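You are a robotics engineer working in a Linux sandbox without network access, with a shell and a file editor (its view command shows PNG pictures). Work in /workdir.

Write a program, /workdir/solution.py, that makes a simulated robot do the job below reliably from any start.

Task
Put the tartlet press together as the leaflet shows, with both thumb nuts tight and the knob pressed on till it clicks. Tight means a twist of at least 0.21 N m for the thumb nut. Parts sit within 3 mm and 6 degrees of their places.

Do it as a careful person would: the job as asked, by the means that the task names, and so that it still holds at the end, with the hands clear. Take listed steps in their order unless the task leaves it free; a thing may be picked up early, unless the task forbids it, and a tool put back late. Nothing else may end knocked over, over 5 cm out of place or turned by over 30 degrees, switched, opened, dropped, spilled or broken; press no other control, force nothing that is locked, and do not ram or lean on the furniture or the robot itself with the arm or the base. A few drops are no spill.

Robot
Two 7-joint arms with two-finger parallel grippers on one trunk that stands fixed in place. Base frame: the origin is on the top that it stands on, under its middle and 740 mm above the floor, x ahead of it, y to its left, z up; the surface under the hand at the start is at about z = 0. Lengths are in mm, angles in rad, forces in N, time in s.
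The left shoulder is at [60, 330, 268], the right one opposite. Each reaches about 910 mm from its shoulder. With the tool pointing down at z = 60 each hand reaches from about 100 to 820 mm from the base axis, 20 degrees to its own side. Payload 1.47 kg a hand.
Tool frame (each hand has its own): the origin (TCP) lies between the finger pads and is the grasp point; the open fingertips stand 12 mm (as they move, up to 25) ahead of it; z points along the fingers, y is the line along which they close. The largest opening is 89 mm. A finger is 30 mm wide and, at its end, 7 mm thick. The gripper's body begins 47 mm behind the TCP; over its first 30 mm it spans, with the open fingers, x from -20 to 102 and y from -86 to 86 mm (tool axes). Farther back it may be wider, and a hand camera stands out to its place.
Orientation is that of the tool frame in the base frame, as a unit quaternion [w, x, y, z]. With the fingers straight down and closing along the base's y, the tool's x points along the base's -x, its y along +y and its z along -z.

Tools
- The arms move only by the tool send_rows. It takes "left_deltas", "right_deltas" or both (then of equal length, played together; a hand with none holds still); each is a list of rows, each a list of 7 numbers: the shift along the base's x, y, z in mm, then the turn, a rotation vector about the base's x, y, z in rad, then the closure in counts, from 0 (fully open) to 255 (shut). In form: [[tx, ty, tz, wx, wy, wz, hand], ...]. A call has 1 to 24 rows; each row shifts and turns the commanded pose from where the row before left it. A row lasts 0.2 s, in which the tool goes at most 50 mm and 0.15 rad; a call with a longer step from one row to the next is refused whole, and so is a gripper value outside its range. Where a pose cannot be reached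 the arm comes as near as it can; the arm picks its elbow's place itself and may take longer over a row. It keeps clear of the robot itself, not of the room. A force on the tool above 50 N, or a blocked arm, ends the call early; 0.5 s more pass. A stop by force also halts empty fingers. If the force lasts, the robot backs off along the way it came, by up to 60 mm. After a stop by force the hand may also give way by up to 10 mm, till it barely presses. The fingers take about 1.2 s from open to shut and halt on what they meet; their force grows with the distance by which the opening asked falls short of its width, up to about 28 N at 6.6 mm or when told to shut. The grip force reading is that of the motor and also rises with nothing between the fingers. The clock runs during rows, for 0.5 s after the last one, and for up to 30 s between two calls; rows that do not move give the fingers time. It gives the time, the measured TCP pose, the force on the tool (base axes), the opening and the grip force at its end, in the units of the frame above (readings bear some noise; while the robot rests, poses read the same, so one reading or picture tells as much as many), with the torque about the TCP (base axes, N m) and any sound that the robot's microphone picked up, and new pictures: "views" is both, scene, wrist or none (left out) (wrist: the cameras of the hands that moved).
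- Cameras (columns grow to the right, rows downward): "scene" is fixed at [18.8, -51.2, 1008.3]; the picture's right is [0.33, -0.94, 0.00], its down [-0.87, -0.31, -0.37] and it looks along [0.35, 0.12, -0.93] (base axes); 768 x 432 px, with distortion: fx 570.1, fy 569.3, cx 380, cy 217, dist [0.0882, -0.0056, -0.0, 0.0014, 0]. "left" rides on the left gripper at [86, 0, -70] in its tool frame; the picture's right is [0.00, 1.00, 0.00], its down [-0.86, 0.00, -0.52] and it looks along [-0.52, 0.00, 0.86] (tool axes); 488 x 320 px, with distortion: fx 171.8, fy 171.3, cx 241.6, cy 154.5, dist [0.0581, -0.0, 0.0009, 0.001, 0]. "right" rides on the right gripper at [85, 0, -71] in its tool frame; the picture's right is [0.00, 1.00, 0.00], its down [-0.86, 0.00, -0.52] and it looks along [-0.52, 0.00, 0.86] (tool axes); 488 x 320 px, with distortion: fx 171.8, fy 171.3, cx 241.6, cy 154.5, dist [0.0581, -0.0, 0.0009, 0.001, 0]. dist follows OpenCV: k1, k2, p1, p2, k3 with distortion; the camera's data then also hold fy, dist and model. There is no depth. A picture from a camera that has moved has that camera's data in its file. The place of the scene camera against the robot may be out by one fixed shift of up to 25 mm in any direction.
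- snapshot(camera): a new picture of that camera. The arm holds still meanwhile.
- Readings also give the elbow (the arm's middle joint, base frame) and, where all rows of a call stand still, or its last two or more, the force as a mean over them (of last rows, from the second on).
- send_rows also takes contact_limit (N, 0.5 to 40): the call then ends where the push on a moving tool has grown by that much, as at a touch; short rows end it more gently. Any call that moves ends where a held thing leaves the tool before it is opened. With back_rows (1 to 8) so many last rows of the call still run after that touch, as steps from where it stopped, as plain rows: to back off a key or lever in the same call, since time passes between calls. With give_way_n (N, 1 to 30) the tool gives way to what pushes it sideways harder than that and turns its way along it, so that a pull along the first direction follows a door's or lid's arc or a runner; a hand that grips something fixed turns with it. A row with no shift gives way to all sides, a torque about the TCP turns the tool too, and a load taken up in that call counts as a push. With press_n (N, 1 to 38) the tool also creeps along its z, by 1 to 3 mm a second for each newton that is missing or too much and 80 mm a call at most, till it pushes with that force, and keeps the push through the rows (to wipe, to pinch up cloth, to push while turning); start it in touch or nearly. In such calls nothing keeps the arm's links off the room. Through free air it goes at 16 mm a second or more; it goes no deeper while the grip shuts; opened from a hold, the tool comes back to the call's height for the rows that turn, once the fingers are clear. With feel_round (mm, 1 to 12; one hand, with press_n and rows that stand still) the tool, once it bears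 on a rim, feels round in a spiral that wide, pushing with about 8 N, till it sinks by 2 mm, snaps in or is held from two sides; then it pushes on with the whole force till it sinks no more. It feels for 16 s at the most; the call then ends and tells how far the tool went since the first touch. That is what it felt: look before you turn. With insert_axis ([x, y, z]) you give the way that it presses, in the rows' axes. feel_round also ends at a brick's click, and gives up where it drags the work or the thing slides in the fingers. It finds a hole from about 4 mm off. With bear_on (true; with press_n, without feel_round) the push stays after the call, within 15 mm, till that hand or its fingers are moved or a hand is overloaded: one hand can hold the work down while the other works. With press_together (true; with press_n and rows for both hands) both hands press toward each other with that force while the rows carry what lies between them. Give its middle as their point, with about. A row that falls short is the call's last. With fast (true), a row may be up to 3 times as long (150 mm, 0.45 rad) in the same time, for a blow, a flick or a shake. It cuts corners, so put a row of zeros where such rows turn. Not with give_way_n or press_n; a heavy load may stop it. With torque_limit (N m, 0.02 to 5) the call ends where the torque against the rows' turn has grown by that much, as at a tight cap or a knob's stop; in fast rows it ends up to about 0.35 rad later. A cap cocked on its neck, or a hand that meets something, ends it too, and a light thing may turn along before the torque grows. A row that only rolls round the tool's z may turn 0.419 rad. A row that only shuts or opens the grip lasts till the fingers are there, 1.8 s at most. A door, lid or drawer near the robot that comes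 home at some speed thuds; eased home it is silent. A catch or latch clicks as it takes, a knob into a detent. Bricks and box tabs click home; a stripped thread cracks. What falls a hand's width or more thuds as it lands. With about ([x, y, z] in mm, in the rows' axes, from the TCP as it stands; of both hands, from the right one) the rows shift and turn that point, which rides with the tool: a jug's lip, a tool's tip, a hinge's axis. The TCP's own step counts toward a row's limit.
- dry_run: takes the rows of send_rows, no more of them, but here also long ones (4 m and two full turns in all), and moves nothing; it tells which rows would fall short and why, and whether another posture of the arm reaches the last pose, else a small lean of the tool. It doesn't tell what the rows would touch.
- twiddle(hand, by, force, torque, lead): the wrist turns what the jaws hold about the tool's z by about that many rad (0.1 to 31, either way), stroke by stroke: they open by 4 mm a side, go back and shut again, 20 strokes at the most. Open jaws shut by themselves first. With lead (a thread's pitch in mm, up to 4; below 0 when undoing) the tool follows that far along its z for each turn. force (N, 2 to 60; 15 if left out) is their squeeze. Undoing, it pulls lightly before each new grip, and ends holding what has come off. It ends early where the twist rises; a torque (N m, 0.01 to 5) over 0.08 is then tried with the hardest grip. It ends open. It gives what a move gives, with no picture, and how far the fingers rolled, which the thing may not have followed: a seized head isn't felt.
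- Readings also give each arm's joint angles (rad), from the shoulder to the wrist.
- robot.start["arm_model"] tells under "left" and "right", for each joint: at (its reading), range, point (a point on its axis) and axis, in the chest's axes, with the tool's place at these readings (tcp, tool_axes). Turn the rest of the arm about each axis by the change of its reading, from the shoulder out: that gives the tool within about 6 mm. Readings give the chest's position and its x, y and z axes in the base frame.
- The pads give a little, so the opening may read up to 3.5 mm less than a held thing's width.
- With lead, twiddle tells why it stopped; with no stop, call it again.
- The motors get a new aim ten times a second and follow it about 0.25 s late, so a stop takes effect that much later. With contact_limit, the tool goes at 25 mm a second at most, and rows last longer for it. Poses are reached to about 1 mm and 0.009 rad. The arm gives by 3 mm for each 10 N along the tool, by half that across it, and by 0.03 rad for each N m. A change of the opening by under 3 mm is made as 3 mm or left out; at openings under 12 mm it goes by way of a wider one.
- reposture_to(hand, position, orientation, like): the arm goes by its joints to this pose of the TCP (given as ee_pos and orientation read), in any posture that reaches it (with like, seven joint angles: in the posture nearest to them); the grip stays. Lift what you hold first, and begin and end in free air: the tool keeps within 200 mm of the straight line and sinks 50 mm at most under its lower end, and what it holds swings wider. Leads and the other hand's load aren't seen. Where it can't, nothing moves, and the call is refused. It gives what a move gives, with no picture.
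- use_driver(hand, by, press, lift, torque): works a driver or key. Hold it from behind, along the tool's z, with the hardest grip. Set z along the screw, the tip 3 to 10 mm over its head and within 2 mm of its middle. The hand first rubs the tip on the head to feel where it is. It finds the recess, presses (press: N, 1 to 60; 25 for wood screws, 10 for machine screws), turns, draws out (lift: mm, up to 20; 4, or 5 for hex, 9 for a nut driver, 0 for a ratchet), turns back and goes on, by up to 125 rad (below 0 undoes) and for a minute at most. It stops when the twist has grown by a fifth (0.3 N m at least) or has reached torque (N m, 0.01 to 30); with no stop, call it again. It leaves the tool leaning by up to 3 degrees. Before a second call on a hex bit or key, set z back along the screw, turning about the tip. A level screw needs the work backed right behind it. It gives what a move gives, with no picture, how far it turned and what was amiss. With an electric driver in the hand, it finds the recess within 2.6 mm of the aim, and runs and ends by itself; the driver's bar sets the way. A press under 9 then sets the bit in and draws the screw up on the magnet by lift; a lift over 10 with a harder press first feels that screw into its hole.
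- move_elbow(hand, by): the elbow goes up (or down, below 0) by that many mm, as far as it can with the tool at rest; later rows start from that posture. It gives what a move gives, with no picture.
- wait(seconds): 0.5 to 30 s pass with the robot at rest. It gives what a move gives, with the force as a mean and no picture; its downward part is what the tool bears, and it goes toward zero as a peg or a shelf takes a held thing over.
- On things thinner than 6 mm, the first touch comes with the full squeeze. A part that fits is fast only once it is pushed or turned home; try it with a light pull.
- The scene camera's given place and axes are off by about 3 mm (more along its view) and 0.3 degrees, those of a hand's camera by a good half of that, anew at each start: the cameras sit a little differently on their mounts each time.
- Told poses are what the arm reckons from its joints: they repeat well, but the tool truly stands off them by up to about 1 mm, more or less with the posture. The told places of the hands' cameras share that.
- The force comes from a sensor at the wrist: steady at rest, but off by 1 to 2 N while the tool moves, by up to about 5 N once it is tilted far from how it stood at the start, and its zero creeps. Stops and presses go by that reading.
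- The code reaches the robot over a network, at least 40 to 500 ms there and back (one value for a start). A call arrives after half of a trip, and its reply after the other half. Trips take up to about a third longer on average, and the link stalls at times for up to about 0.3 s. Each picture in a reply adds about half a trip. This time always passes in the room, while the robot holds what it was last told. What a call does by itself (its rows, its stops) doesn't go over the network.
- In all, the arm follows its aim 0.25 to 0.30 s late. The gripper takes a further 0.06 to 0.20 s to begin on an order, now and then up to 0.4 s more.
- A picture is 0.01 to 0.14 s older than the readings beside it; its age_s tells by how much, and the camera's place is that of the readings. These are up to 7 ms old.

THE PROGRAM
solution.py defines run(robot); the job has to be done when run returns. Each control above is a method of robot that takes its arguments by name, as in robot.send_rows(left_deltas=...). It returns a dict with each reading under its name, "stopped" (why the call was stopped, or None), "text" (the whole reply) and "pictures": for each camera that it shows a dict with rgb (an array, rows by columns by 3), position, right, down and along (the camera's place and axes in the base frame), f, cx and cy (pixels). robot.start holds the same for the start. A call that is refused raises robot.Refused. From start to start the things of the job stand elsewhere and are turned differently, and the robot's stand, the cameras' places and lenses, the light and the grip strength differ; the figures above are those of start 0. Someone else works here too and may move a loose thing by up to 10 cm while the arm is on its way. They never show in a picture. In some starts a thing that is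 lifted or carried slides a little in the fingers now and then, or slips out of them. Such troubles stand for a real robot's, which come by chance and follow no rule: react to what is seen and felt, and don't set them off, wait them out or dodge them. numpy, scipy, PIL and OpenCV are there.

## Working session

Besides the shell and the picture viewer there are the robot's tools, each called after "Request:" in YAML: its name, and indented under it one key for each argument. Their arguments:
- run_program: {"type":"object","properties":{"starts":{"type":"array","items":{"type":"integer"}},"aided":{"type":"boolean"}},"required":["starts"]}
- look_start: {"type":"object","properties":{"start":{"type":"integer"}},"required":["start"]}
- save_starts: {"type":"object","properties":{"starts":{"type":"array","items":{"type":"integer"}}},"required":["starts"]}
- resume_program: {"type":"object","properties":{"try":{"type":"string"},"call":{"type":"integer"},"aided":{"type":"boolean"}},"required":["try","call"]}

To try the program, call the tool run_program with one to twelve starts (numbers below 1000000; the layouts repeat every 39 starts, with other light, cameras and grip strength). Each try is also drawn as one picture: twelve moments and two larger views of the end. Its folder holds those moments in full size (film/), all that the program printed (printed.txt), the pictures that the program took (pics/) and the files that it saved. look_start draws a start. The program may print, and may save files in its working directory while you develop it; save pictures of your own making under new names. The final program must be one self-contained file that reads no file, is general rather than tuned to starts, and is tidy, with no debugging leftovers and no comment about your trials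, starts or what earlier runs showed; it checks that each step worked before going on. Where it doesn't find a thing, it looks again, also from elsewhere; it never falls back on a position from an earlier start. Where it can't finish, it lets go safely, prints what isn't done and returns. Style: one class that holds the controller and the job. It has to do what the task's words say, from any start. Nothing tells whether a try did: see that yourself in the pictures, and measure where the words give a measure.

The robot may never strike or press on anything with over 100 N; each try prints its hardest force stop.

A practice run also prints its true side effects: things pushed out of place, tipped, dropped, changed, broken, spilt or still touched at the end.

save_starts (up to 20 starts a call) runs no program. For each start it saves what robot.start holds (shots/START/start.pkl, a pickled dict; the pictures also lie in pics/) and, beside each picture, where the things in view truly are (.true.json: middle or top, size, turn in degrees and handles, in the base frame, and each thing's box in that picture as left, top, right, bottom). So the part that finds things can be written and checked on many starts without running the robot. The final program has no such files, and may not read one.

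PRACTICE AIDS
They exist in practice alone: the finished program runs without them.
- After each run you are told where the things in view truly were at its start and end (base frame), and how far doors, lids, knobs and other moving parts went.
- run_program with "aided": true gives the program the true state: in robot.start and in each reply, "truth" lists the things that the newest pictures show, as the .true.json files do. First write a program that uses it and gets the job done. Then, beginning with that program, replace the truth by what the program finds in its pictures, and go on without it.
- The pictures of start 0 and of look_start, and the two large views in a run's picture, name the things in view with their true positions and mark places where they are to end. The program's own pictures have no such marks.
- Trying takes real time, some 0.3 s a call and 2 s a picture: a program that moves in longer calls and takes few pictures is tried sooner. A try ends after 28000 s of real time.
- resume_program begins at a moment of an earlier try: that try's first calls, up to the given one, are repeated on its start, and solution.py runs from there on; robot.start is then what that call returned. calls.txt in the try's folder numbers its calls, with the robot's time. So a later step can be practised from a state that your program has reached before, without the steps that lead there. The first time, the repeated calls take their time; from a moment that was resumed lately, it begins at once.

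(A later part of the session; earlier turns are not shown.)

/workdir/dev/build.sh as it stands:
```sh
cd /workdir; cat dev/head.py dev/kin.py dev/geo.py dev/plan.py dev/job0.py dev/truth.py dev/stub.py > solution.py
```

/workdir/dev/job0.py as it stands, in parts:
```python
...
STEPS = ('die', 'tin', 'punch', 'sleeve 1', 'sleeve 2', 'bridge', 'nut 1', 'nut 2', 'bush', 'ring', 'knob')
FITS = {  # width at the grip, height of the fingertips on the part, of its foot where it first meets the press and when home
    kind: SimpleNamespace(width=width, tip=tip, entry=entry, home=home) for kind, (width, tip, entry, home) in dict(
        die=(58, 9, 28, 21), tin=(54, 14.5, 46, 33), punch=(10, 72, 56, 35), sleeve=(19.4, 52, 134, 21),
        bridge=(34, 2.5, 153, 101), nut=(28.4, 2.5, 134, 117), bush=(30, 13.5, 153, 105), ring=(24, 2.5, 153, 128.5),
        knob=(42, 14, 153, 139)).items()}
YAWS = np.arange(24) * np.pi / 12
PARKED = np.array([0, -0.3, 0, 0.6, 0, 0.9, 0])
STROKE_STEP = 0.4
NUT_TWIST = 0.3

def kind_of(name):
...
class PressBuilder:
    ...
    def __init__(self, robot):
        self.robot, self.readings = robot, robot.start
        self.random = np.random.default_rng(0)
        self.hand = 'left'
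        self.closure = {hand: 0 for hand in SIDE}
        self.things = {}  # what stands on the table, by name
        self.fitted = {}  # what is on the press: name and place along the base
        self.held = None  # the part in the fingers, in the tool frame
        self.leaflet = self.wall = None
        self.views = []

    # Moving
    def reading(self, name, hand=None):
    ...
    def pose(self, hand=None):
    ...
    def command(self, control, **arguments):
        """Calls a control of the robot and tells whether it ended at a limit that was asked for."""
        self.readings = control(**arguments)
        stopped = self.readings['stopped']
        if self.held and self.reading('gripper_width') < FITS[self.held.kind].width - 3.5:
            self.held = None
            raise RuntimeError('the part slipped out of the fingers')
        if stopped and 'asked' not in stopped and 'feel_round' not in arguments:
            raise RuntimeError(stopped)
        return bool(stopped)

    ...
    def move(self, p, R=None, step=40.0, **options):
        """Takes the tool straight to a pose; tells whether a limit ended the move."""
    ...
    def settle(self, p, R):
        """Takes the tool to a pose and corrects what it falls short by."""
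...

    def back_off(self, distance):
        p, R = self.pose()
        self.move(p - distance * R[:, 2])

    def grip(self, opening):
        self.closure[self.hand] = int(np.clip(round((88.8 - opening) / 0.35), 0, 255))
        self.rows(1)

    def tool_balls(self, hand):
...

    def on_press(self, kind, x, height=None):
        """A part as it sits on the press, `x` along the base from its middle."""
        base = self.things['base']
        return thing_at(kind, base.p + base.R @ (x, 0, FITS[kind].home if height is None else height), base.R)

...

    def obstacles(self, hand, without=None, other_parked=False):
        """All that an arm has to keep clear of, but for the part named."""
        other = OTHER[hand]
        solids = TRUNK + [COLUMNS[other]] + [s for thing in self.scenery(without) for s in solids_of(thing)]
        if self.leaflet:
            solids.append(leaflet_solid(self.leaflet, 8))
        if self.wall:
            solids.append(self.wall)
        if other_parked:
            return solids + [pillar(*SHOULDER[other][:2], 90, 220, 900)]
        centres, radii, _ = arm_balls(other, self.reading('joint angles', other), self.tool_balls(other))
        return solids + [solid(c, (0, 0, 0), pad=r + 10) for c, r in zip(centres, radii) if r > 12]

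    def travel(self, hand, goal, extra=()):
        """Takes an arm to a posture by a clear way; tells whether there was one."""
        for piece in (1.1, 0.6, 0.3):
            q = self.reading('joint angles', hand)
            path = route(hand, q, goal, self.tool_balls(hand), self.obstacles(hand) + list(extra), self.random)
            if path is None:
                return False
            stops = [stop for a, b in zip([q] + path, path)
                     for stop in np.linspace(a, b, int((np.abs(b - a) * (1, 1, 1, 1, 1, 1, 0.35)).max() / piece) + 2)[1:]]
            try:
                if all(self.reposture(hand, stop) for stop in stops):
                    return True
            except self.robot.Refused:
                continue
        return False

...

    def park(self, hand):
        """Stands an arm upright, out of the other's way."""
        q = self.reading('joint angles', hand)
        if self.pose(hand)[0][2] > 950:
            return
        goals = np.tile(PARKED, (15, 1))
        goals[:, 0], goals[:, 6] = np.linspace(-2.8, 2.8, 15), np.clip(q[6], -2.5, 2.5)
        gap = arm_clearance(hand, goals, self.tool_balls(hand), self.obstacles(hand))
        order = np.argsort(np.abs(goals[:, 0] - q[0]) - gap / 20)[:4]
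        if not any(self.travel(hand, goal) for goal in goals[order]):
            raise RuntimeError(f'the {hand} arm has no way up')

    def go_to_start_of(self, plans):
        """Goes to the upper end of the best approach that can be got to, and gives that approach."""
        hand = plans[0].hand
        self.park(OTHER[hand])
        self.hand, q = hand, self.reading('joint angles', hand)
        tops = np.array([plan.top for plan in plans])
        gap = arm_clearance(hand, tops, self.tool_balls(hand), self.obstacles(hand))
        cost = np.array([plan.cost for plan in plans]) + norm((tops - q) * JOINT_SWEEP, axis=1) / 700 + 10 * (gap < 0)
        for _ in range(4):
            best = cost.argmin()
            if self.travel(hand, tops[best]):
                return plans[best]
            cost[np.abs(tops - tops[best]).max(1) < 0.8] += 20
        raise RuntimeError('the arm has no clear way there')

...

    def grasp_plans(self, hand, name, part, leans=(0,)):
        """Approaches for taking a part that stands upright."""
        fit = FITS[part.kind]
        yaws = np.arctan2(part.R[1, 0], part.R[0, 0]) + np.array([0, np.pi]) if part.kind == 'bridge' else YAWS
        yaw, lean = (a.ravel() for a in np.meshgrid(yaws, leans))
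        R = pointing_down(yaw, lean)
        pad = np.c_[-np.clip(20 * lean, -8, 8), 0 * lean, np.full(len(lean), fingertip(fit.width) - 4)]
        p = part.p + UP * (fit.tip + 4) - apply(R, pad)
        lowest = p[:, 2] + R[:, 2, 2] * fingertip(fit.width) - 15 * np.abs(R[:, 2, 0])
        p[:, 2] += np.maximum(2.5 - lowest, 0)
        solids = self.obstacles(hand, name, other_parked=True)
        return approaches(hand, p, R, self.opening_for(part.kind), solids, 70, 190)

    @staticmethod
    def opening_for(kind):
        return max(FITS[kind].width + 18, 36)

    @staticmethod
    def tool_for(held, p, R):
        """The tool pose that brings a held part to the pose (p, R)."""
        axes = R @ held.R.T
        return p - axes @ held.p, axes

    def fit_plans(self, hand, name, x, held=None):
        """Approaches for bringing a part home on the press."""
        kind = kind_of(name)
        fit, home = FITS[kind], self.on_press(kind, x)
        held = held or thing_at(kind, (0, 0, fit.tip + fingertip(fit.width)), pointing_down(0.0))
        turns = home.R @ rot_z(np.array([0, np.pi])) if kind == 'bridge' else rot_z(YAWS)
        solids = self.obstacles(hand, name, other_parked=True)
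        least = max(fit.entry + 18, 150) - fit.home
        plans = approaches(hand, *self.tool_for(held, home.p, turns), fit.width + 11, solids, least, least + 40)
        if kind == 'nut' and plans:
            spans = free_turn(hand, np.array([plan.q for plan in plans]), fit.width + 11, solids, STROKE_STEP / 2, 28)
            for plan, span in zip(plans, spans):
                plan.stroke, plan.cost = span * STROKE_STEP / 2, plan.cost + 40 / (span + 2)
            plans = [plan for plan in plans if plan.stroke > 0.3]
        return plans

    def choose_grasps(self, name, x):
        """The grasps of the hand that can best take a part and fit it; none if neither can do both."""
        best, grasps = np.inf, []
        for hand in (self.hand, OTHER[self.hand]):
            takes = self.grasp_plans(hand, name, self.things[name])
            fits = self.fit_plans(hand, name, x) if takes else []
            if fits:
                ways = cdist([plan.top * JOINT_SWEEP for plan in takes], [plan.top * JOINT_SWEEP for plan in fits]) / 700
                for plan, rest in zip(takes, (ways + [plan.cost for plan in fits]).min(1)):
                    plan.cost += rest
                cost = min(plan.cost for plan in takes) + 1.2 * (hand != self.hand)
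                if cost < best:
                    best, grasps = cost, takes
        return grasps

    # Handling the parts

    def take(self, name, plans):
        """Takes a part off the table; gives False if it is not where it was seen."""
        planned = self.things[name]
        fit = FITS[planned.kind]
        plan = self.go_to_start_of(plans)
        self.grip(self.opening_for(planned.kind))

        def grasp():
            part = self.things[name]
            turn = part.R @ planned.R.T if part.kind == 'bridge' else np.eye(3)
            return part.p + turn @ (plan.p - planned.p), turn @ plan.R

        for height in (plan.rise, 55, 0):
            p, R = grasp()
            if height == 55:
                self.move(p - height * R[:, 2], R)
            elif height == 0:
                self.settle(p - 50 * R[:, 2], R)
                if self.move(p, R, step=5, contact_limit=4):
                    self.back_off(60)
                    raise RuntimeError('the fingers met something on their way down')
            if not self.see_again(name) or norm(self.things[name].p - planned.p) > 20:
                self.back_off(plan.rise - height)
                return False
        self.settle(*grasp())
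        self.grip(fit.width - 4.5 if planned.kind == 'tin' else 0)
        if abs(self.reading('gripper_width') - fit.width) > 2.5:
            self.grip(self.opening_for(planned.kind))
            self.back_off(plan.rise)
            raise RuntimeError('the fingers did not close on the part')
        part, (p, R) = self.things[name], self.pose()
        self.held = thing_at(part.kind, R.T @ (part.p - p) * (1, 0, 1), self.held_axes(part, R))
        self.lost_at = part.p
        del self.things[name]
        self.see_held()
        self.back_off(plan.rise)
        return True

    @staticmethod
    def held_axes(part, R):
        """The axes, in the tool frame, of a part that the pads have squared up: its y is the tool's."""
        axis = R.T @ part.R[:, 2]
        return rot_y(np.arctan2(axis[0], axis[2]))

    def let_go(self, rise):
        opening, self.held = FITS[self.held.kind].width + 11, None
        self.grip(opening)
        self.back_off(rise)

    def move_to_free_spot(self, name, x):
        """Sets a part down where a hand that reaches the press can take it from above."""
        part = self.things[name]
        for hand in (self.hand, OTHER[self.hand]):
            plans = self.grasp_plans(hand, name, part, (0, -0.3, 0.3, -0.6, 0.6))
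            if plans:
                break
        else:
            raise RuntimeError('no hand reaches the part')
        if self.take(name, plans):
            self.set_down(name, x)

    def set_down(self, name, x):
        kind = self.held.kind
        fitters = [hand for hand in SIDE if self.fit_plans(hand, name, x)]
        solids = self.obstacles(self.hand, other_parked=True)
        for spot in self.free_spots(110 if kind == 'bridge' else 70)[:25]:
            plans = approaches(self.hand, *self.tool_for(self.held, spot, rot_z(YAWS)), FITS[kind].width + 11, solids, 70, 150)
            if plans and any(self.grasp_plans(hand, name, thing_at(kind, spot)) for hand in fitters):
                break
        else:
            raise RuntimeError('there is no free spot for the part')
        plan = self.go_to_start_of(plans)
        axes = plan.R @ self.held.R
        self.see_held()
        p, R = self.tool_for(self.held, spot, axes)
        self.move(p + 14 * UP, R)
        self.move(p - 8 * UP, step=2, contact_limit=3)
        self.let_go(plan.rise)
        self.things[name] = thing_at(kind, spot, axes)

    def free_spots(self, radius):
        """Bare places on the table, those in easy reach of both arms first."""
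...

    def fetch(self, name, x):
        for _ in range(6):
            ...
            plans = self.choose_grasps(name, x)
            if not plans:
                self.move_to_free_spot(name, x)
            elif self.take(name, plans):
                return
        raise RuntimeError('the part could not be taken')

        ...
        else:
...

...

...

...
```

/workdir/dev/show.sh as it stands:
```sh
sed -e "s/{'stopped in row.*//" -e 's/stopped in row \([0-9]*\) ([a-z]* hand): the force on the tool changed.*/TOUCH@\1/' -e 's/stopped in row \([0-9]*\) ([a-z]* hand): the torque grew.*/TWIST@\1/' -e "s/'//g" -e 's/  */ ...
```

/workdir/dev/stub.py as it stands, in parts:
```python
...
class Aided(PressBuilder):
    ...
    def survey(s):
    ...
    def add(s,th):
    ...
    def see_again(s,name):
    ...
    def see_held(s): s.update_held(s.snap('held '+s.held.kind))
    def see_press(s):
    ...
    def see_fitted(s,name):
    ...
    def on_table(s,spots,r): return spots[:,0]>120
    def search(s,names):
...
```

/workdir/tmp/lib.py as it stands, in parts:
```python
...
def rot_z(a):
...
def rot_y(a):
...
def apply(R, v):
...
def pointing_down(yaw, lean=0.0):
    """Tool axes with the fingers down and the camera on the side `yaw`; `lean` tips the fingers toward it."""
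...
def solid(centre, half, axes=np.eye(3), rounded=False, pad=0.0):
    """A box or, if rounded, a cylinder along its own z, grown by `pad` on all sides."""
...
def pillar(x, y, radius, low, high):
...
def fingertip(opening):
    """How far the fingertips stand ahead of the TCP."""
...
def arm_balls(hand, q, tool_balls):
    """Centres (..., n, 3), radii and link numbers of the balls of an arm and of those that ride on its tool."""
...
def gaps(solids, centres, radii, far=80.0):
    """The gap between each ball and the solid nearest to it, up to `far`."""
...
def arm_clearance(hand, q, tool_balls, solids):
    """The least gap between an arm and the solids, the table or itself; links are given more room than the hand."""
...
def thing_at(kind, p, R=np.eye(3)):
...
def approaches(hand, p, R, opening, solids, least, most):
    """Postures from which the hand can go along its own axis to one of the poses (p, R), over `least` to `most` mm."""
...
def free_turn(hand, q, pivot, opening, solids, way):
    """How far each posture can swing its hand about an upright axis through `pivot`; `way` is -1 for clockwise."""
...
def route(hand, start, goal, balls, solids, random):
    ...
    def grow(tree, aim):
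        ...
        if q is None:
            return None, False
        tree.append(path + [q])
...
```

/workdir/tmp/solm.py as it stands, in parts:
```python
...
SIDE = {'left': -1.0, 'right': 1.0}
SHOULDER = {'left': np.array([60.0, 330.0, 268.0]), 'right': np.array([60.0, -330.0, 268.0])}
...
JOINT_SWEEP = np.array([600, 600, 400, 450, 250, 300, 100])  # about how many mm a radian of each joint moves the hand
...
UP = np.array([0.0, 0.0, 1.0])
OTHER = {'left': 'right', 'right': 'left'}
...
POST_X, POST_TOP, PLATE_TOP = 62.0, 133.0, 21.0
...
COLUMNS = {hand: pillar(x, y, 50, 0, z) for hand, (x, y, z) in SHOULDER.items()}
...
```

View /workdir/start0/pics/000_scene.png

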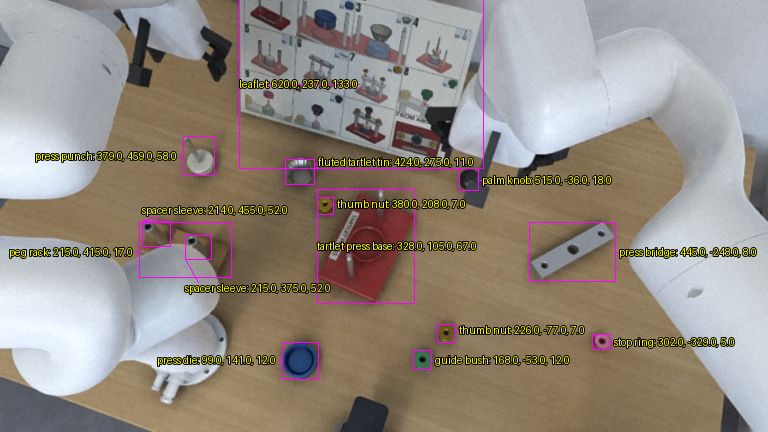

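View /workdir/runs/007_start4/film.png

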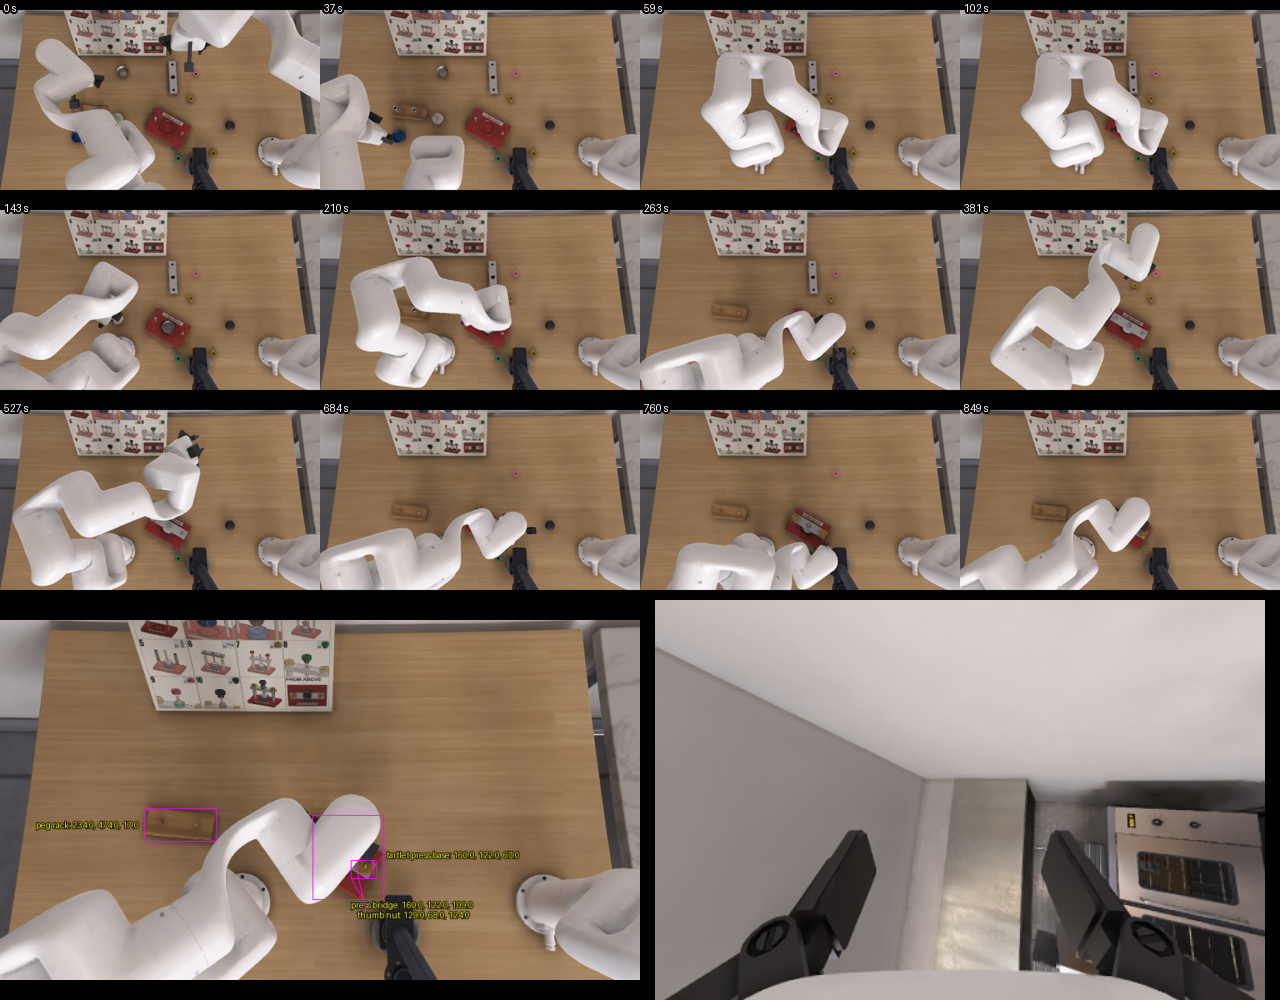

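```bash
cd /workdir; python - <<'EOF'
import re
s=open('dev/job0.py').read()
def rep(a,b,cnt=1):
    global s
    assert s.count(a)>=1,a
    s=s.replace(a,b) if cnt==0 else s.replace(a,b,cnt)
def between(a,b,new):
    global s
    i=s.index(a);j=s.index(b,i) if b else len(s)
    s=s[:i]+new+s[j:]
rep("STROKE_STEP = 0.4\n","")
rep("        self.leaflet = self.wall = None\n","        self.leaflet = self.wall = None\n        self.clicked = False\n")
rep("""        stopped = self.readings['stopped']
""","""        stopped = self.readings['stopped']
        self.clicked |= 'snap' in str(self.readings.get('heard'))
""")
between("    def back_off(self","    def grip(self",'''    def back_off(self, distance):
        """Draws the tool back along its own axis, gently at first."""
        axis = self.pose()[1][:, 2]
        steps = np.diff(np.minimum([0, 4, 12, 30, *range(60, int(distance) + 40, 40)], distance))
        self.command(self.robot.send_rows, **{f'{self.hand}_deltas': [
            [*map(float, -step * axis), 0, 0, 0, self.closure[self.hand]] for step in steps if step > 0] or None}) if distance > 1 else None

''')
between("    def back_off(self","    def grip(self",'''    def back_off(self, distance):
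        """Draws the tool back along its own axis, gently at first."""
        axis = self.pose()[1][:, 2]
        steps = np.diff(np.minimum([0, 4, 12, 30, *range(60, int(distance) + 40, 40)], max(distance, 1)))
        rows = [[*map(float, -step * axis), 0, 0, 0, self.closure[self.hand]] for step in steps if step > 0]
        self.command(self.robot.send_rows, **{f'{self.hand}_deltas': rows})

''')
between("        if other_parked:\n","        centres, radii, _",'''        if other_parked:
            return solids + [pillar(*SHOULDER[other][:2], 60, 220, 900)]
''')
between("    def grasp_plans(self","    # Handling the parts",'''    @staticmethod
    def grasp_poses(part, yaw, lean):
        """Tool poses for gripping a part that stands upright, with its axis through the TCP."""
        fit, R = FITS[part.kind], pointing_down(yaw, lean)
        pad = np.c_[-np.clip(20 * lean, -8, 8), 0 * lean, np.full(len(lean), fingertip(fit.width) - 4)]
        p = part.p + UP * (fit.tip + 4) - apply(R, pad)
        lowest = p[:, 2] + R[:, 2, 2] * fingertip(fit.width) - 15 * np.abs(R[:, 2, 0])
        p[:, 2] += np.maximum(part.p[2] + 2.5 - lowest, 0)
        return p, R

    def nominal_hold(self, kind, lean):
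        (p,), (R,) = self.grasp_poses(thing_at(kind, (0, 0, 0)), np.zeros(1), np.full(1, lean))
        return thing_at(kind, -R.T @ p, R.T)

    def grasp_plans(self, hand, name, part, leans):
        yaws = np.arctan2(part.R[1, 0], part.R[0, 0]) + np.array([0, np.pi]) if part.kind == 'bridge' else YAWS
        poses = self.grasp_poses(part, *(a.ravel() for a in np.meshgrid(yaws, leans)))
        return approaches(hand, *poses, self.opening_for(part.kind), self.obstacles(hand, name, other_parked=True), 70, 190)

    @staticmethod
    def opening_for(kind):
        return max(FITS[kind].width + 18, 36)

    @staticmethod
    def tool_for(held, p, R):
        """The tool pose that brings a held part to the pose (p, R)."""
        axes = R @ held.R.T
        return p - axes @ held.p, axes

    def fit_plans(self, hand, name, held):
        """Approaches for bringing a part home on the press."""
        fit, home = FITS[held.kind], self.on_press(name)
        turns = home.R @ rot_z(np.array([0, np.pi])) if held.kind == 'bridge' else rot_z(YAWS)
        solids = self.obstacles(hand, name, other_parked=True)
        least = max(fit.entry + 18, 150) - fit.home
        plans = approaches(hand, *self.tool_for(held, home.p, turns), fit.width + 11, solids, least, least + 40, UP)
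        if held.kind == 'nut' and plans:
            spans = free_turn(hand, np.array([plan.q for plan in plans]), home.p, fit.width + 11, solids, -1)
            for plan, span in zip(plans, spans):
                plan.cost += 8 / (span + 0.4)
            plans = [plan for plan, span in zip(plans, spans) if span > 0.7]
        return plans

    def ways_to_fit(self, name):
        """The least lean of the hand with which a part can be fitted, and each able hand's approaches."""
        for lean in (0, -0.25, -0.45):
            fits = {hand: self.fit_plans(hand, name, self.nominal_hold(kind_of(name), lean)) for hand in SIDE}
            if any(fits.values()):
                return lean, {hand: plans for hand, plans in fits.items() if plans}
        raise RuntimeError('no hand reaches its place on the press')

    def choose_grasps(self, name, hands):
        """The grasps of the hand that can best take a part and fit it; none if neither can do both."""
        best, grasps = np.inf, []
        lean, fits = self.ways_to_fit(name)
        for hand in set(hands) & set(fits):
            takes = self.grasp_plans(hand, name, self.things[name], [lean])
            if takes:
                ways = cdist(*([plan.top * JOINT_SWEEP for plan in plans] for plans in (takes, fits[hand]))) / 700
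                for plan, rest in zip(takes, (ways + [plan.cost for plan in fits[hand]]).min(1)):
                    plan.cost += rest
                cost = min(plan.cost for plan in takes) + 1.2 * (hand != self.hand)
                if cost < best:
                    best, grasps = cost, takes
        return grasps

''')
between("    def on_press(self","    def obstacles(self",'''    def on_press(self, name, height=None):
        """A part as it sits on the press, or with its foot at another height."""
        base, kind = self.things['base'], kind_of(name)
        x = {'1': POST_X, '2': -POST_X}.get(name[-1], 0)
        return thing_at(kind, base.p + base.R @ (x, 0, FITS[kind].home if height is None else height), base.R)

    def scenery(self, without=None):
        return ([thing for name, thing in self.things.items() if name != without]
                + [self.on_press(name) for name in self.fitted if name != without])

''')
rep("self.fitted = {}  # what is on the press: name and place along the base","self.fitted = []  # the names of the parts on the press")
rep("""        raise RuntimeError('the arm has no clear way there')""","""        return None""")
rep('''        """Goes to the upper end of the best approach that can be got to, and gives that approach."""''','''        """Goes to the upper end of the best approach that can be got to; gives that approach, or None."""''')
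rep("""        hand = plans[0].hand
        self.park(OTHER[hand])
""","""        if not plans:
            return None
        hand = plans[0].hand
        self.park(OTHER[hand], plans)
""")
between("    def park(self","    def go_to_start_of",'''    def park(self, hand, plans=()):
        """Stands an arm upright, out of the way of the other arm's best plan."""
        q, solids = self.reading('joint angles', hand), self.obstacles(hand)
        goals = np.tile(PARKED, (29, 1))
        goals[:, 0], goals[:, 6] = np.linspace(-2.8, 2.8, 29), np.clip(q[6], -2.5, 2.5)
        goals = np.vstack([goals, q]) if self.pose(hand)[0][2] > 950 else goals
        if plans:
            plan = min(plans, key=lambda plan: plan.cost)
            solids += [s for posture in (plan.q, plan.top) for s in self.arm_solids(plan.hand, posture)]
        gap = arm_clearance(hand, goals, self.tool_balls(hand), solids)
        cost = np.abs(goals - q).max(1) + np.abs(goals[:, 0] - q[0]) - np.minimum(gap, 50) / 6
        if not any((goal == q).all() or self.travel(hand, goal) for goal in goals[np.argsort(cost)[:4]]):
            raise RuntimeError(f'the {hand} arm has no way up')

''')
between("        centres, radii, _ = arm_balls(other","    def travel(self",'''        return solids + self.arm_solids(other, self.reading('joint angles', other))

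    def arm_solids(self, hand, q):
        centres, radii, links = arm_balls(hand, q, self.tool_balls(hand))
        return [solid(c, (0, 0, 0), pad=r + 10 * (link > 1)) for c, r, link in zip(centres, radii, links) if r > 12]

''')
between("    # Handling the parts",None,'''    # Handling the parts

    def take(self, name, plan):
        """Takes a part off the table from the upper end of an approach; gives False if it is not where it was seen."""
        planned = self.things[name]
        fit = FITS[planned.kind]
        self.grip(self.opening_for(planned.kind))

        def grasp(height=0):
            part = self.things[name]
            turn = part.R @ planned.R.T if part.kind == 'bridge' else np.eye(3)
            return part.p + turn @ (plan.p - height * plan.R[:, 2] - planned.p), turn @ plan.R

        for height in (plan.rise, 50):
            self.move(*grasp(height))
            if not self.see_again(name) or norm(self.things[name].p - planned.p) > 20:
                self.back_off(plan.rise - height)
                return False
        self.settle(*grasp(45))
        if self.move(*grasp(), step=5, contact_limit=4):
            raise RuntimeError('the fingers met something on their way down')
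        if not self.see_again(name) or norm(self.things[name].p - planned.p) > 20:
            self.back_off(plan.rise)
            return False
        self.settle(*grasp())
        self.grip(fit.width - 4.5 if planned.kind == 'tin' else 0)
        if abs(self.reading('gripper_width') - fit.width) > 2.5:
            self.grip(self.opening_for(planned.kind))
            raise RuntimeError('the fingers did not close on the part')
        part, (p, R) = self.things.pop(name), self.pose()
        self.held = thing_at(part.kind, R.T @ (part.p - p) * (1, 0, 1), self.held_axes(part, R))
        self.lost_at = part.p
        self.see_held()
        self.back_off(plan.rise)
        return True

    @staticmethod
    def held_axes(part, R):
        """The axes, in the tool frame, of a part that the pads have squared up: its y is the tool's."""
        axis = R.T @ part.R[:, 2]
        return rot_y(np.arctan2(axis[0], axis[2]))

    def let_go(self):
        opening, self.held = FITS[self.held.kind].width + 11, None
        self.grip(opening)

    def rise(self, height):
        """Lifts the TCP straight up to a height, gently at first."""
        p = self.pose()[0]
        self.back_off(height - p[2], -UP)

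    def set_down(self, name):
        """Sets the held part down on a free spot, from where a hand that reaches the press can take it."""
        kind = self.held.kind
        lean, fits = self.ways_to_fit(name)
        solids = self.obstacles(self.hand, other_parked=True)
        for spot in self.free_spots(110 if kind == 'bridge' else 70)[:25]:
            plans = approaches(self.hand, *self.tool_for(self.held, spot, rot_z(YAWS)), FITS[kind].width + 11, solids, 70, 150)
            if plans and any(self.grasp_plans(hand, name, thing_at(kind, spot), [lean]) for hand in fits):
                plan = self.go_to_start_of(plans)
                if plan:
                    break
        else:
            raise RuntimeError('there is no free spot for the part')
        axes = plan.R @ self.held.R
        self.see_held()
        p, R = self.tool_for(self.held, spot, axes)
        self.lost_at = spot
        self.move(p + 14 * UP, R)
        self.move(p - 8 * UP, step=2, contact_limit=3)
        self.let_go()
        self.things[name] = thing_at(kind, spot, axes)
        self.back_off(plan.rise)

    def free_spots(self, radius):
        """Bare places on the table, those in easy reach of both arms first."""
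        spots = np.stack(np.meshgrid(np.arange(0, 600, 45.0), np.arange(-450, 500, 45.0), [0.0]), -1).reshape(-1, 3)
        solids = self.obstacles(self.hand, other_parked=True) + [COLUMNS[self.hand]]
        spots = spots[(gaps(solids, spots + 20 * UP, radius) > 0) & self.on_table(spots, radius)]
        return spots[np.argsort(sum((norm(spots[:, :2] - s[:2], axis=1) - 430) ** 2 for s in SHOULDER.values()))]

    def fetch(self, name):
        """Gets a part into a hand that can fit it, by way of a free spot if none can take it as it stands."""
        hands = list(SIDE)
        for _ in range(8):
            if name not in self.things:
                self.search([name])
            plans = direct = self.choose_grasps(name, hands)
            if not direct:
                choices = [self.grasp_plans(hand, name, self.things[name], (0, -0.3, 0.3, -0.6, 0.6)) for hand in hands]
                plans = min(choices, key=lambda plans: min([plan.cost for plan in plans], default=np.inf), default=[])
            if not plans:
                raise RuntimeError('no hand reaches the part')
            plan = self.go_to_start_of(plans)
            if not plan:
                hands.remove(plans[0].hand)
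            elif self.take(name, plan):
                if direct:
                    return
                self.set_down(name)
                hands = list(SIDE)
        raise RuntimeError('the part could not be taken')

    def fit(self, name):
        """Brings the held part to its place on the press and lets it go."""
        fit = FITS[self.held.kind]
        for _ in range(4):
            planned = self.things['base']
            plan = self.go_to_start_of(self.fit_plans(self.hand, name, self.held))
            if not plan:
                return self.set_down(name)
            axes = planned.R.T @ plan.R @ self.held.R
            if self.see_press() and norm(self.things['base'].p - planned.p) < 15:
                break
        else:
            raise RuntimeError('the press was not seen')

        def pose_at(height):
            return self.tool_for(self.held, self.on_press(name, height).p, self.things['base'].R @ axes)

        self.lost_at = self.on_press(name).p
        self.move(*pose_at(fit.entry + 9))
        if not self.see_press() or norm(self.things['base'].p - planned.p) > 15:
            raise RuntimeError('the press has moved')
        self.settle(*pose_at(fit.entry + 5))
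        self.insert(fit)
        self.fitted.append(name)
        if self.held.kind == 'nut':
            self.screw_down(name)
        else:
            self.let_go()
        if name == 'knob':
            self.press_knob()
        self.rise(plan.p[2] + plan.rise)

    def foot_height(self):
        p, R = self.pose()
        return (p + R @ self.held.p)[2]

    def insert(self, fit):
        """Lowers the held part till it bears where it should, feeling round for the way in where it stops short."""
        kind, down = self.held.kind, dict(press_n=6, insert_axis=[0, 0, -1])
        end = POST_TOP - 2 if kind == 'nut' else fit.home
        self.move(self.pose()[0] - (self.foot_height() - max(min(fit.entry, POST_TOP) - 9, end - 6)) * UP, step=2.5, contact_limit=4)
        for _ in range(5):
            height = self.foot_height()
            if height < end + (4.5 if kind == 'knob' else 2.5):
                return
            self.rows(int(min(height - end, 70) / 3) + 3, give_way_n=2, **down)
            if self.foot_height() > max(height - 2, end + 4):
                self.rows(2, feel_round=5, **down)
        raise RuntimeError('the part does not go in')

    def screw_down(self, name):
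        """Turns the nut that the hand is at, stroke by stroke, till it stands a firm twist; ends open."""
        home, solids = self.on_press(name).p, self.obstacles(self.hand, name)
        opening, lowest = FITS['nut'].width + 10, home[2] + self.pose()[0][2] - self.foot_height() + 0.5
        step = 0.4 if self.pose()[1][2, 2] < -0.995 else 0.145
        self.held, turned = None, 0

        def swing(way, **options):
            angle = free_turn(self.hand, self.reading('joint angles')[None], home, opening, solids, way)[0]
            count = int(np.ceil(angle / step))
            return angle, bool(count) and self.rows(count, turn=way * UP * angle / count, **options)

        try:
            for _ in range(120):
                angle, tight = swing(-1, torque_limit=NUT_TWIST, press_n=3, insert_axis=[0, 0, -1])
                turned += angle
                if tight and self.rows(5, turn=-UP * 0.02, torque_limit=NUT_TWIST):
                    self.tight.add(name)
                    return
                if turned > 90:
                    break
                self.grip(opening)
                height = self.pose()[0][2]
                swing(1)
                self.settle(np.r_[home[:2], max(height, lowest)], self.upright_as_planned())
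                self.grip(0)
            raise RuntimeError('the nut does not get tight')
        finally:
            self.grip(opening)

    def press_knob(self):
        """Pushes on the knob with the shut fingers, harder and harder till it clicks."""
        top = self.on_press('knob', FITS['knob'].home + 35 + fingertip(0)).p
        self.rise(top[2] + 20)
        self.grip(0)
        self.move(top + UP * 15)
        self.move(top - UP * 4, step=2, contact_limit=4)
        for force in (12, 18, 24, 30, 36):
            if not self.clicked:
                self.rows(4, press_n=force)

    def do_step(self, name):
        for _ in range(6):
            try:
                if not self.held:
                    self.fetch(name)
                self.fit(name)
                if name in self.fitted and self.see_fitted(name):
                    return
            except RuntimeError as trouble:
                print(f'{name}: {trouble}')
                self.get_clear()
        raise RuntimeError(f'the {name} could not be fitted')

    def get_clear(self):
        height = self.pose()[0][2]
        if height < 240:
            self.back_off(min(240 - height, 120))

    def run(self):
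        self.survey()
        for name in STEPS:
            self.do_step(name)
''')
open('dev/job0.py','w').write(s)
EOF
grep -n "Tight\|tight" runs/007_start0/printed.txt | head -3; sh dev/show.sh runs/007_start0 | sed -n 60,130p
```

```text
[294|372] {contact_limit: 4} [265.8 110. 151.7] F [ 1.8 -1.4 -1.7] T [-0.07 0.04 0. ] w 28.8 TOUCH@7
[298|378] {torque_limit: 0.3, press_n: 3} [265.8 109.8 150.5] F [-0.5 1.3 2.7] T [-0.06 0.05 0.03] w 28.8 
[307|391] {torque_limit: 0.3, press_n: 3} [266.3 109.8 148.6] F [-2.8 -3.7 2.2] T [-0.04 0.06 0.04] w 27.5 
[318|403] {torque_limit: 0.3, press_n: 3} [265.2 110.3 146.7] F [-3. 0.5 3.8] T [-0.07 0.04 0.03] w 28.8 
[328|422] {torque_limit: 0.3, press_n: 3} [265.2 110.4 145.2] F [-3.2 0.5 3.2] T [-0.04 0.13 0.03] w 28.8 
[338|439] {torque_limit: 0.3, press_n: 3} [265.6 110.1 145.6] F [-3.6 0.1 3.4] T [-0.07 0. 0.03] w 27.5 
[349|457] {torque_limit: 0.3, press_n: 3} [265.7 109.6 145.3] F [-0.6 1. 2.4] T [-0.06 0.01 0.01] w 28.8 
[358|476] {torque_limit: 0.3, press_n: 3} [266.1 109.7 145.3] F [-0.8 -2.2 4.5] T [-0.02 0.1 0.04] w 27.5 
[369|499] {torque_limit: 0.3, press_n: 3} [266.4 109.4 145.3] F [-1.1 -2.7 1.5] T [-0.14 0.05 0.15] w 28.8 
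[376|512] {torque_limit: 0.3, press_n: 3} [265.9 110. 145.1] F [-1.3 0.8 -0.2] T [-0.1 -0.07 -0.2 ] w 28.0 TWIST@2
[377|516] {torque_limit: 0.3} [265.9 109.9 145.1] F [ 0.3 0.6 -0.6] T [-0.07 0.01 -0.1 ] w 27.5 TWIST@4
[380|520] FITTED nut 1 [(punch, [-1.0, -0.1, 35.0], 0), (nut, [62.2, 0.4, 117.0], 0)]
[384|528] plan left [226. -77. 27.] yaw -0.52 lean 0.0 q [ 0.74 0.3 0.42 2.36 -0.25 0.52 0.84] rise 190 cost -1.1 
[392|538] {contact_limit: 4} [225.8 -76.9 27.4] F [ 0.1 -0.1 -0.2] T [-0.01 0.02 0.02] w 46.8 
[401|553] plan left [389. 100. 144.] yaw -0.0 lean 0.0 q [ 0.5 -0.11 0.11 2.42 0.01 0.83 0.6 ] rise 75 cost 2.0 3.4000000000000004
[408|566] {contact_limit: 4} [389.9 99.4 158.8] F [-0.4 0.4 -0.5] T [-0.04 0.03 0.02] w 28.5 TOUCH@7
[410|573] {torque_limit: 0.3, press_n: 3} [389.7 99.3 151.7] F [-0.8 0.8 2.5] T [-0.01 0.01 0.05] w 28.5 
[418|589] {torque_limit: 0.3, press_n: 3} [389.7 99.3 149.1] F [ 0.4 -2.9 1.4] T [-0.16 -0.01 0.04] w 28.8 
[426|605] {torque_limit: 0.3, press_n: 3} [390.1 99.2 147. ] F [ 1.4 -2.5 1.3] T [-0.01 0.07 0.05] w 27.5 
[435|621] {torque_limit: 0.3, press_n: 3} [389.4 99.3 147.1] F [-0.1 -1.7 3.1] T [-0.02 0.08 0.04] w 28.8 
[443|639] {torque_limit: 0.3, press_n: 3} [389.3 99.4 146.7] F [-1.8 0.6 4.3] T [-0.03 0.07 0.04] w 28.0 
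[452|657] {torque_limit: 0.3, press_n: 3} [389.6 99.3 146.4] F [0.4 0.8 2.3] T [0. 0.06 0.04] w 28.8 
[460|672] {torque_limit: 0.3, press_n: 3} [389.5 99.5 146.8] F [-0.3 0.5 2.4] T [0. 0.05 0.04] w 28.5 
[469|689] {torque_limit: 0.3, press_n: 3} [389.1 99.4 146.6] F [-0.7 -0.1 3. ] T [0.04 0.08 0.04] w 27.5 
[477|707] {torque_limit: 0.3, press_n: 3} [389.7 99.3 147.2] F [ 1. -2.6 1.3] T [-0.02 0.09 0.04] w 28.8 
[485|726] {torque_limit: 0.3, press_n: 3} [389.3 99.2 146.3] F [-0.6 0.4 2.3] T [-0.02 0.05 0.04] w 28.0 
[494|746] {torque_limit: 0.3, press_n: 3} [389.5 99.4 146.4] F [-0.2 0.5 2.3] T [-0.03 0.1 0.03] w 28.8 
[502|765] {torque_limit: 0.3, press_n: 3} [389.6 99.5 146.3] F [-0.2 -0.7 0.3] T [0. 0.05 0.05] w 28.0 TWIST@9
[504|768] {torque_limit: 0.3} [389.7 99.5 146.3] F [ 0.4 -0.2 -0.2] T [-0.02 0.05 0.04] w 28.0 TWIST@3
[506|772] FITTED nut 2 [(punch, [-1.0, -0.1, 35.0], 0), (nut, [62.2, 0.4, 117.0], 0), (nut, [-61.3, 0.7, 117.0], 0)]
[511|779] plan left [168. -53. 38.] yaw -1.05 lean 0.0 q [ 0.8 0.16 0.48 2.51 -0.15 0.5 0.36] rise 190 cost -1.1 
[518|788] {contact_limit: 4} [167.7 -52.7 38.5] F [ 0.3 0.8 -0.7] T [-0.09 0.06 0.02] w 48.5 
[524|799] plan left [328. 105. 144.] yaw -0.0 lean 0.0 q [ 0.38 -0.3 0.32 2.59 0.13 0.84 0.6 ] rise 106 cost 0.1 
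[530|813] {contact_limit: 4} [328.6 105.1 164.2] F [ 0.6 0. -0.4] T [-0.03 0.07 0.01] w 30.0 
[532|817] {contact_limit: 4} [328.7 105.1 152. ] F [ 1.1 -0.8 -0.7] T [-0.04 0.05 0.02] w 30.0 
[533|823] {contact_limit: 4} [328.5 104.9 143.7] F [ 0.8 -0.2 0.2] T [-0.04 0.1 0.02] w 30.0 TOUCH@7
[536|827] FITTED bush [(punch, [-1.0, -0.1, 35.0], 0), (bush, [0.0, 0.0, 105.0], 0)]
[540|833] plan left [ 302. -329. 27.] yaw 0.52 lean 0.0 q [ 1.15 1.1 0.15 0.93 -0.14 1.12 1.8 ] rise 150 cost -0.0 
[548|844] {contact_limit: 4} [ 302.7 -328.4 27.2] F [ 0.5 0.1 -0.3] T [-0.03 0.08 0.02] w 40.8 
[559|867] plan left [328. 105. 156.] yaw 1.05 lean -0.0 q [ 0.88 -0.31 -0.18 2.57 -0.07 0.88 1.8 ] rise 82 cost -0.0 
[566|881] {contact_limit: 4} [328.3 104.1 156.1] F [0.4 0.3 0.2] T [-0.05 0.09 0.01] w 24.0 TOUCH@17
[568|887] FITTED ring [(punch, [-1.0, -0.1, 35.0], 0), (ring, [-1.0, -0.1, 128.0], 0)]
[573|894] plan left [515. -36. 38.] yaw -1.83 lean 0.0 q [ 0.56 0.63 0.14 1.75 -0.12 0.78 -1.08] rise 190 cost -0.9 
[582|905] {contact_limit: 4} [514.9 -35.7 38.3] F [ 0.6 0. -0.4] T [-0.02 0.1 0.01] w 60.0 
[591|918] plan left [328. 105. 178.] yaw -0.79 lean 0.0 q [ 0.6 -0.35 0.09 2.54 0.04 0.95 -0.12] rise 72 cost -1.0 
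[594|924] {contact_limit: 4} [328.3 104.7 186. ] F [ 0.3 0.1 -1. ] T [-0.04 0.05 0.01] w 42.0 
[596|930] {contact_limit: 4} [328.6 104.7 179.6] F [0.4 0.2 0.4] T [-0.02 0.05 0.02] w 42.0 TOUCH@6
[598|935] FITTED knob [(punch, [-1.0, -0.1, 35.0], 0), (knob, [0.0, 0.0, 141.0], 0)]
[604|943] {contact_limit: 4} [328.2 104.8 200.3] F [0.5 0.3 0.6] T [-0.05 0.11 0.01] w 0.0 TOUCH@13
[606|949] {press_n: 10} [329.2 104.1 199.8] F [-1. 1.6 10.4] T [0.05 0.2 0.02] w 0.0 
[607|952] {press_n: 16} [329.4 104. 199.5] F [-2.5 2.6 16. ] T [0.1 0.25 0.02] w 0.0 
[608|957] {press_n: 22} [329.5 103.7 198.7] F [-5.8 5.3 22.8] T [0.28 0.45 0.03] w 0.0 {heard: snap}
[610|962] {press_n: 28} [329.7 103.7 198.7] F [-7. 5.7 28.1] T [0.35 0.53 0.02] w 0.0 
[611|969] {press_n: 34} [330. 103.6 198.7] F [-9.6 7.6 34.3] T [0.41 0.62 0.02] w 0.0 
[613|973] {press_n: 38} [330.1 103.5 198.5] F [-11.1 8.7 38.3] T [0.49 0.7 0.01] w 0.0 
[615|976] FITTED knob [(punch, [-1.1, 0.9, 35.0], 0), (knob, [-1.1, 0.9, 140.0], 0)]
[615|976] end
```

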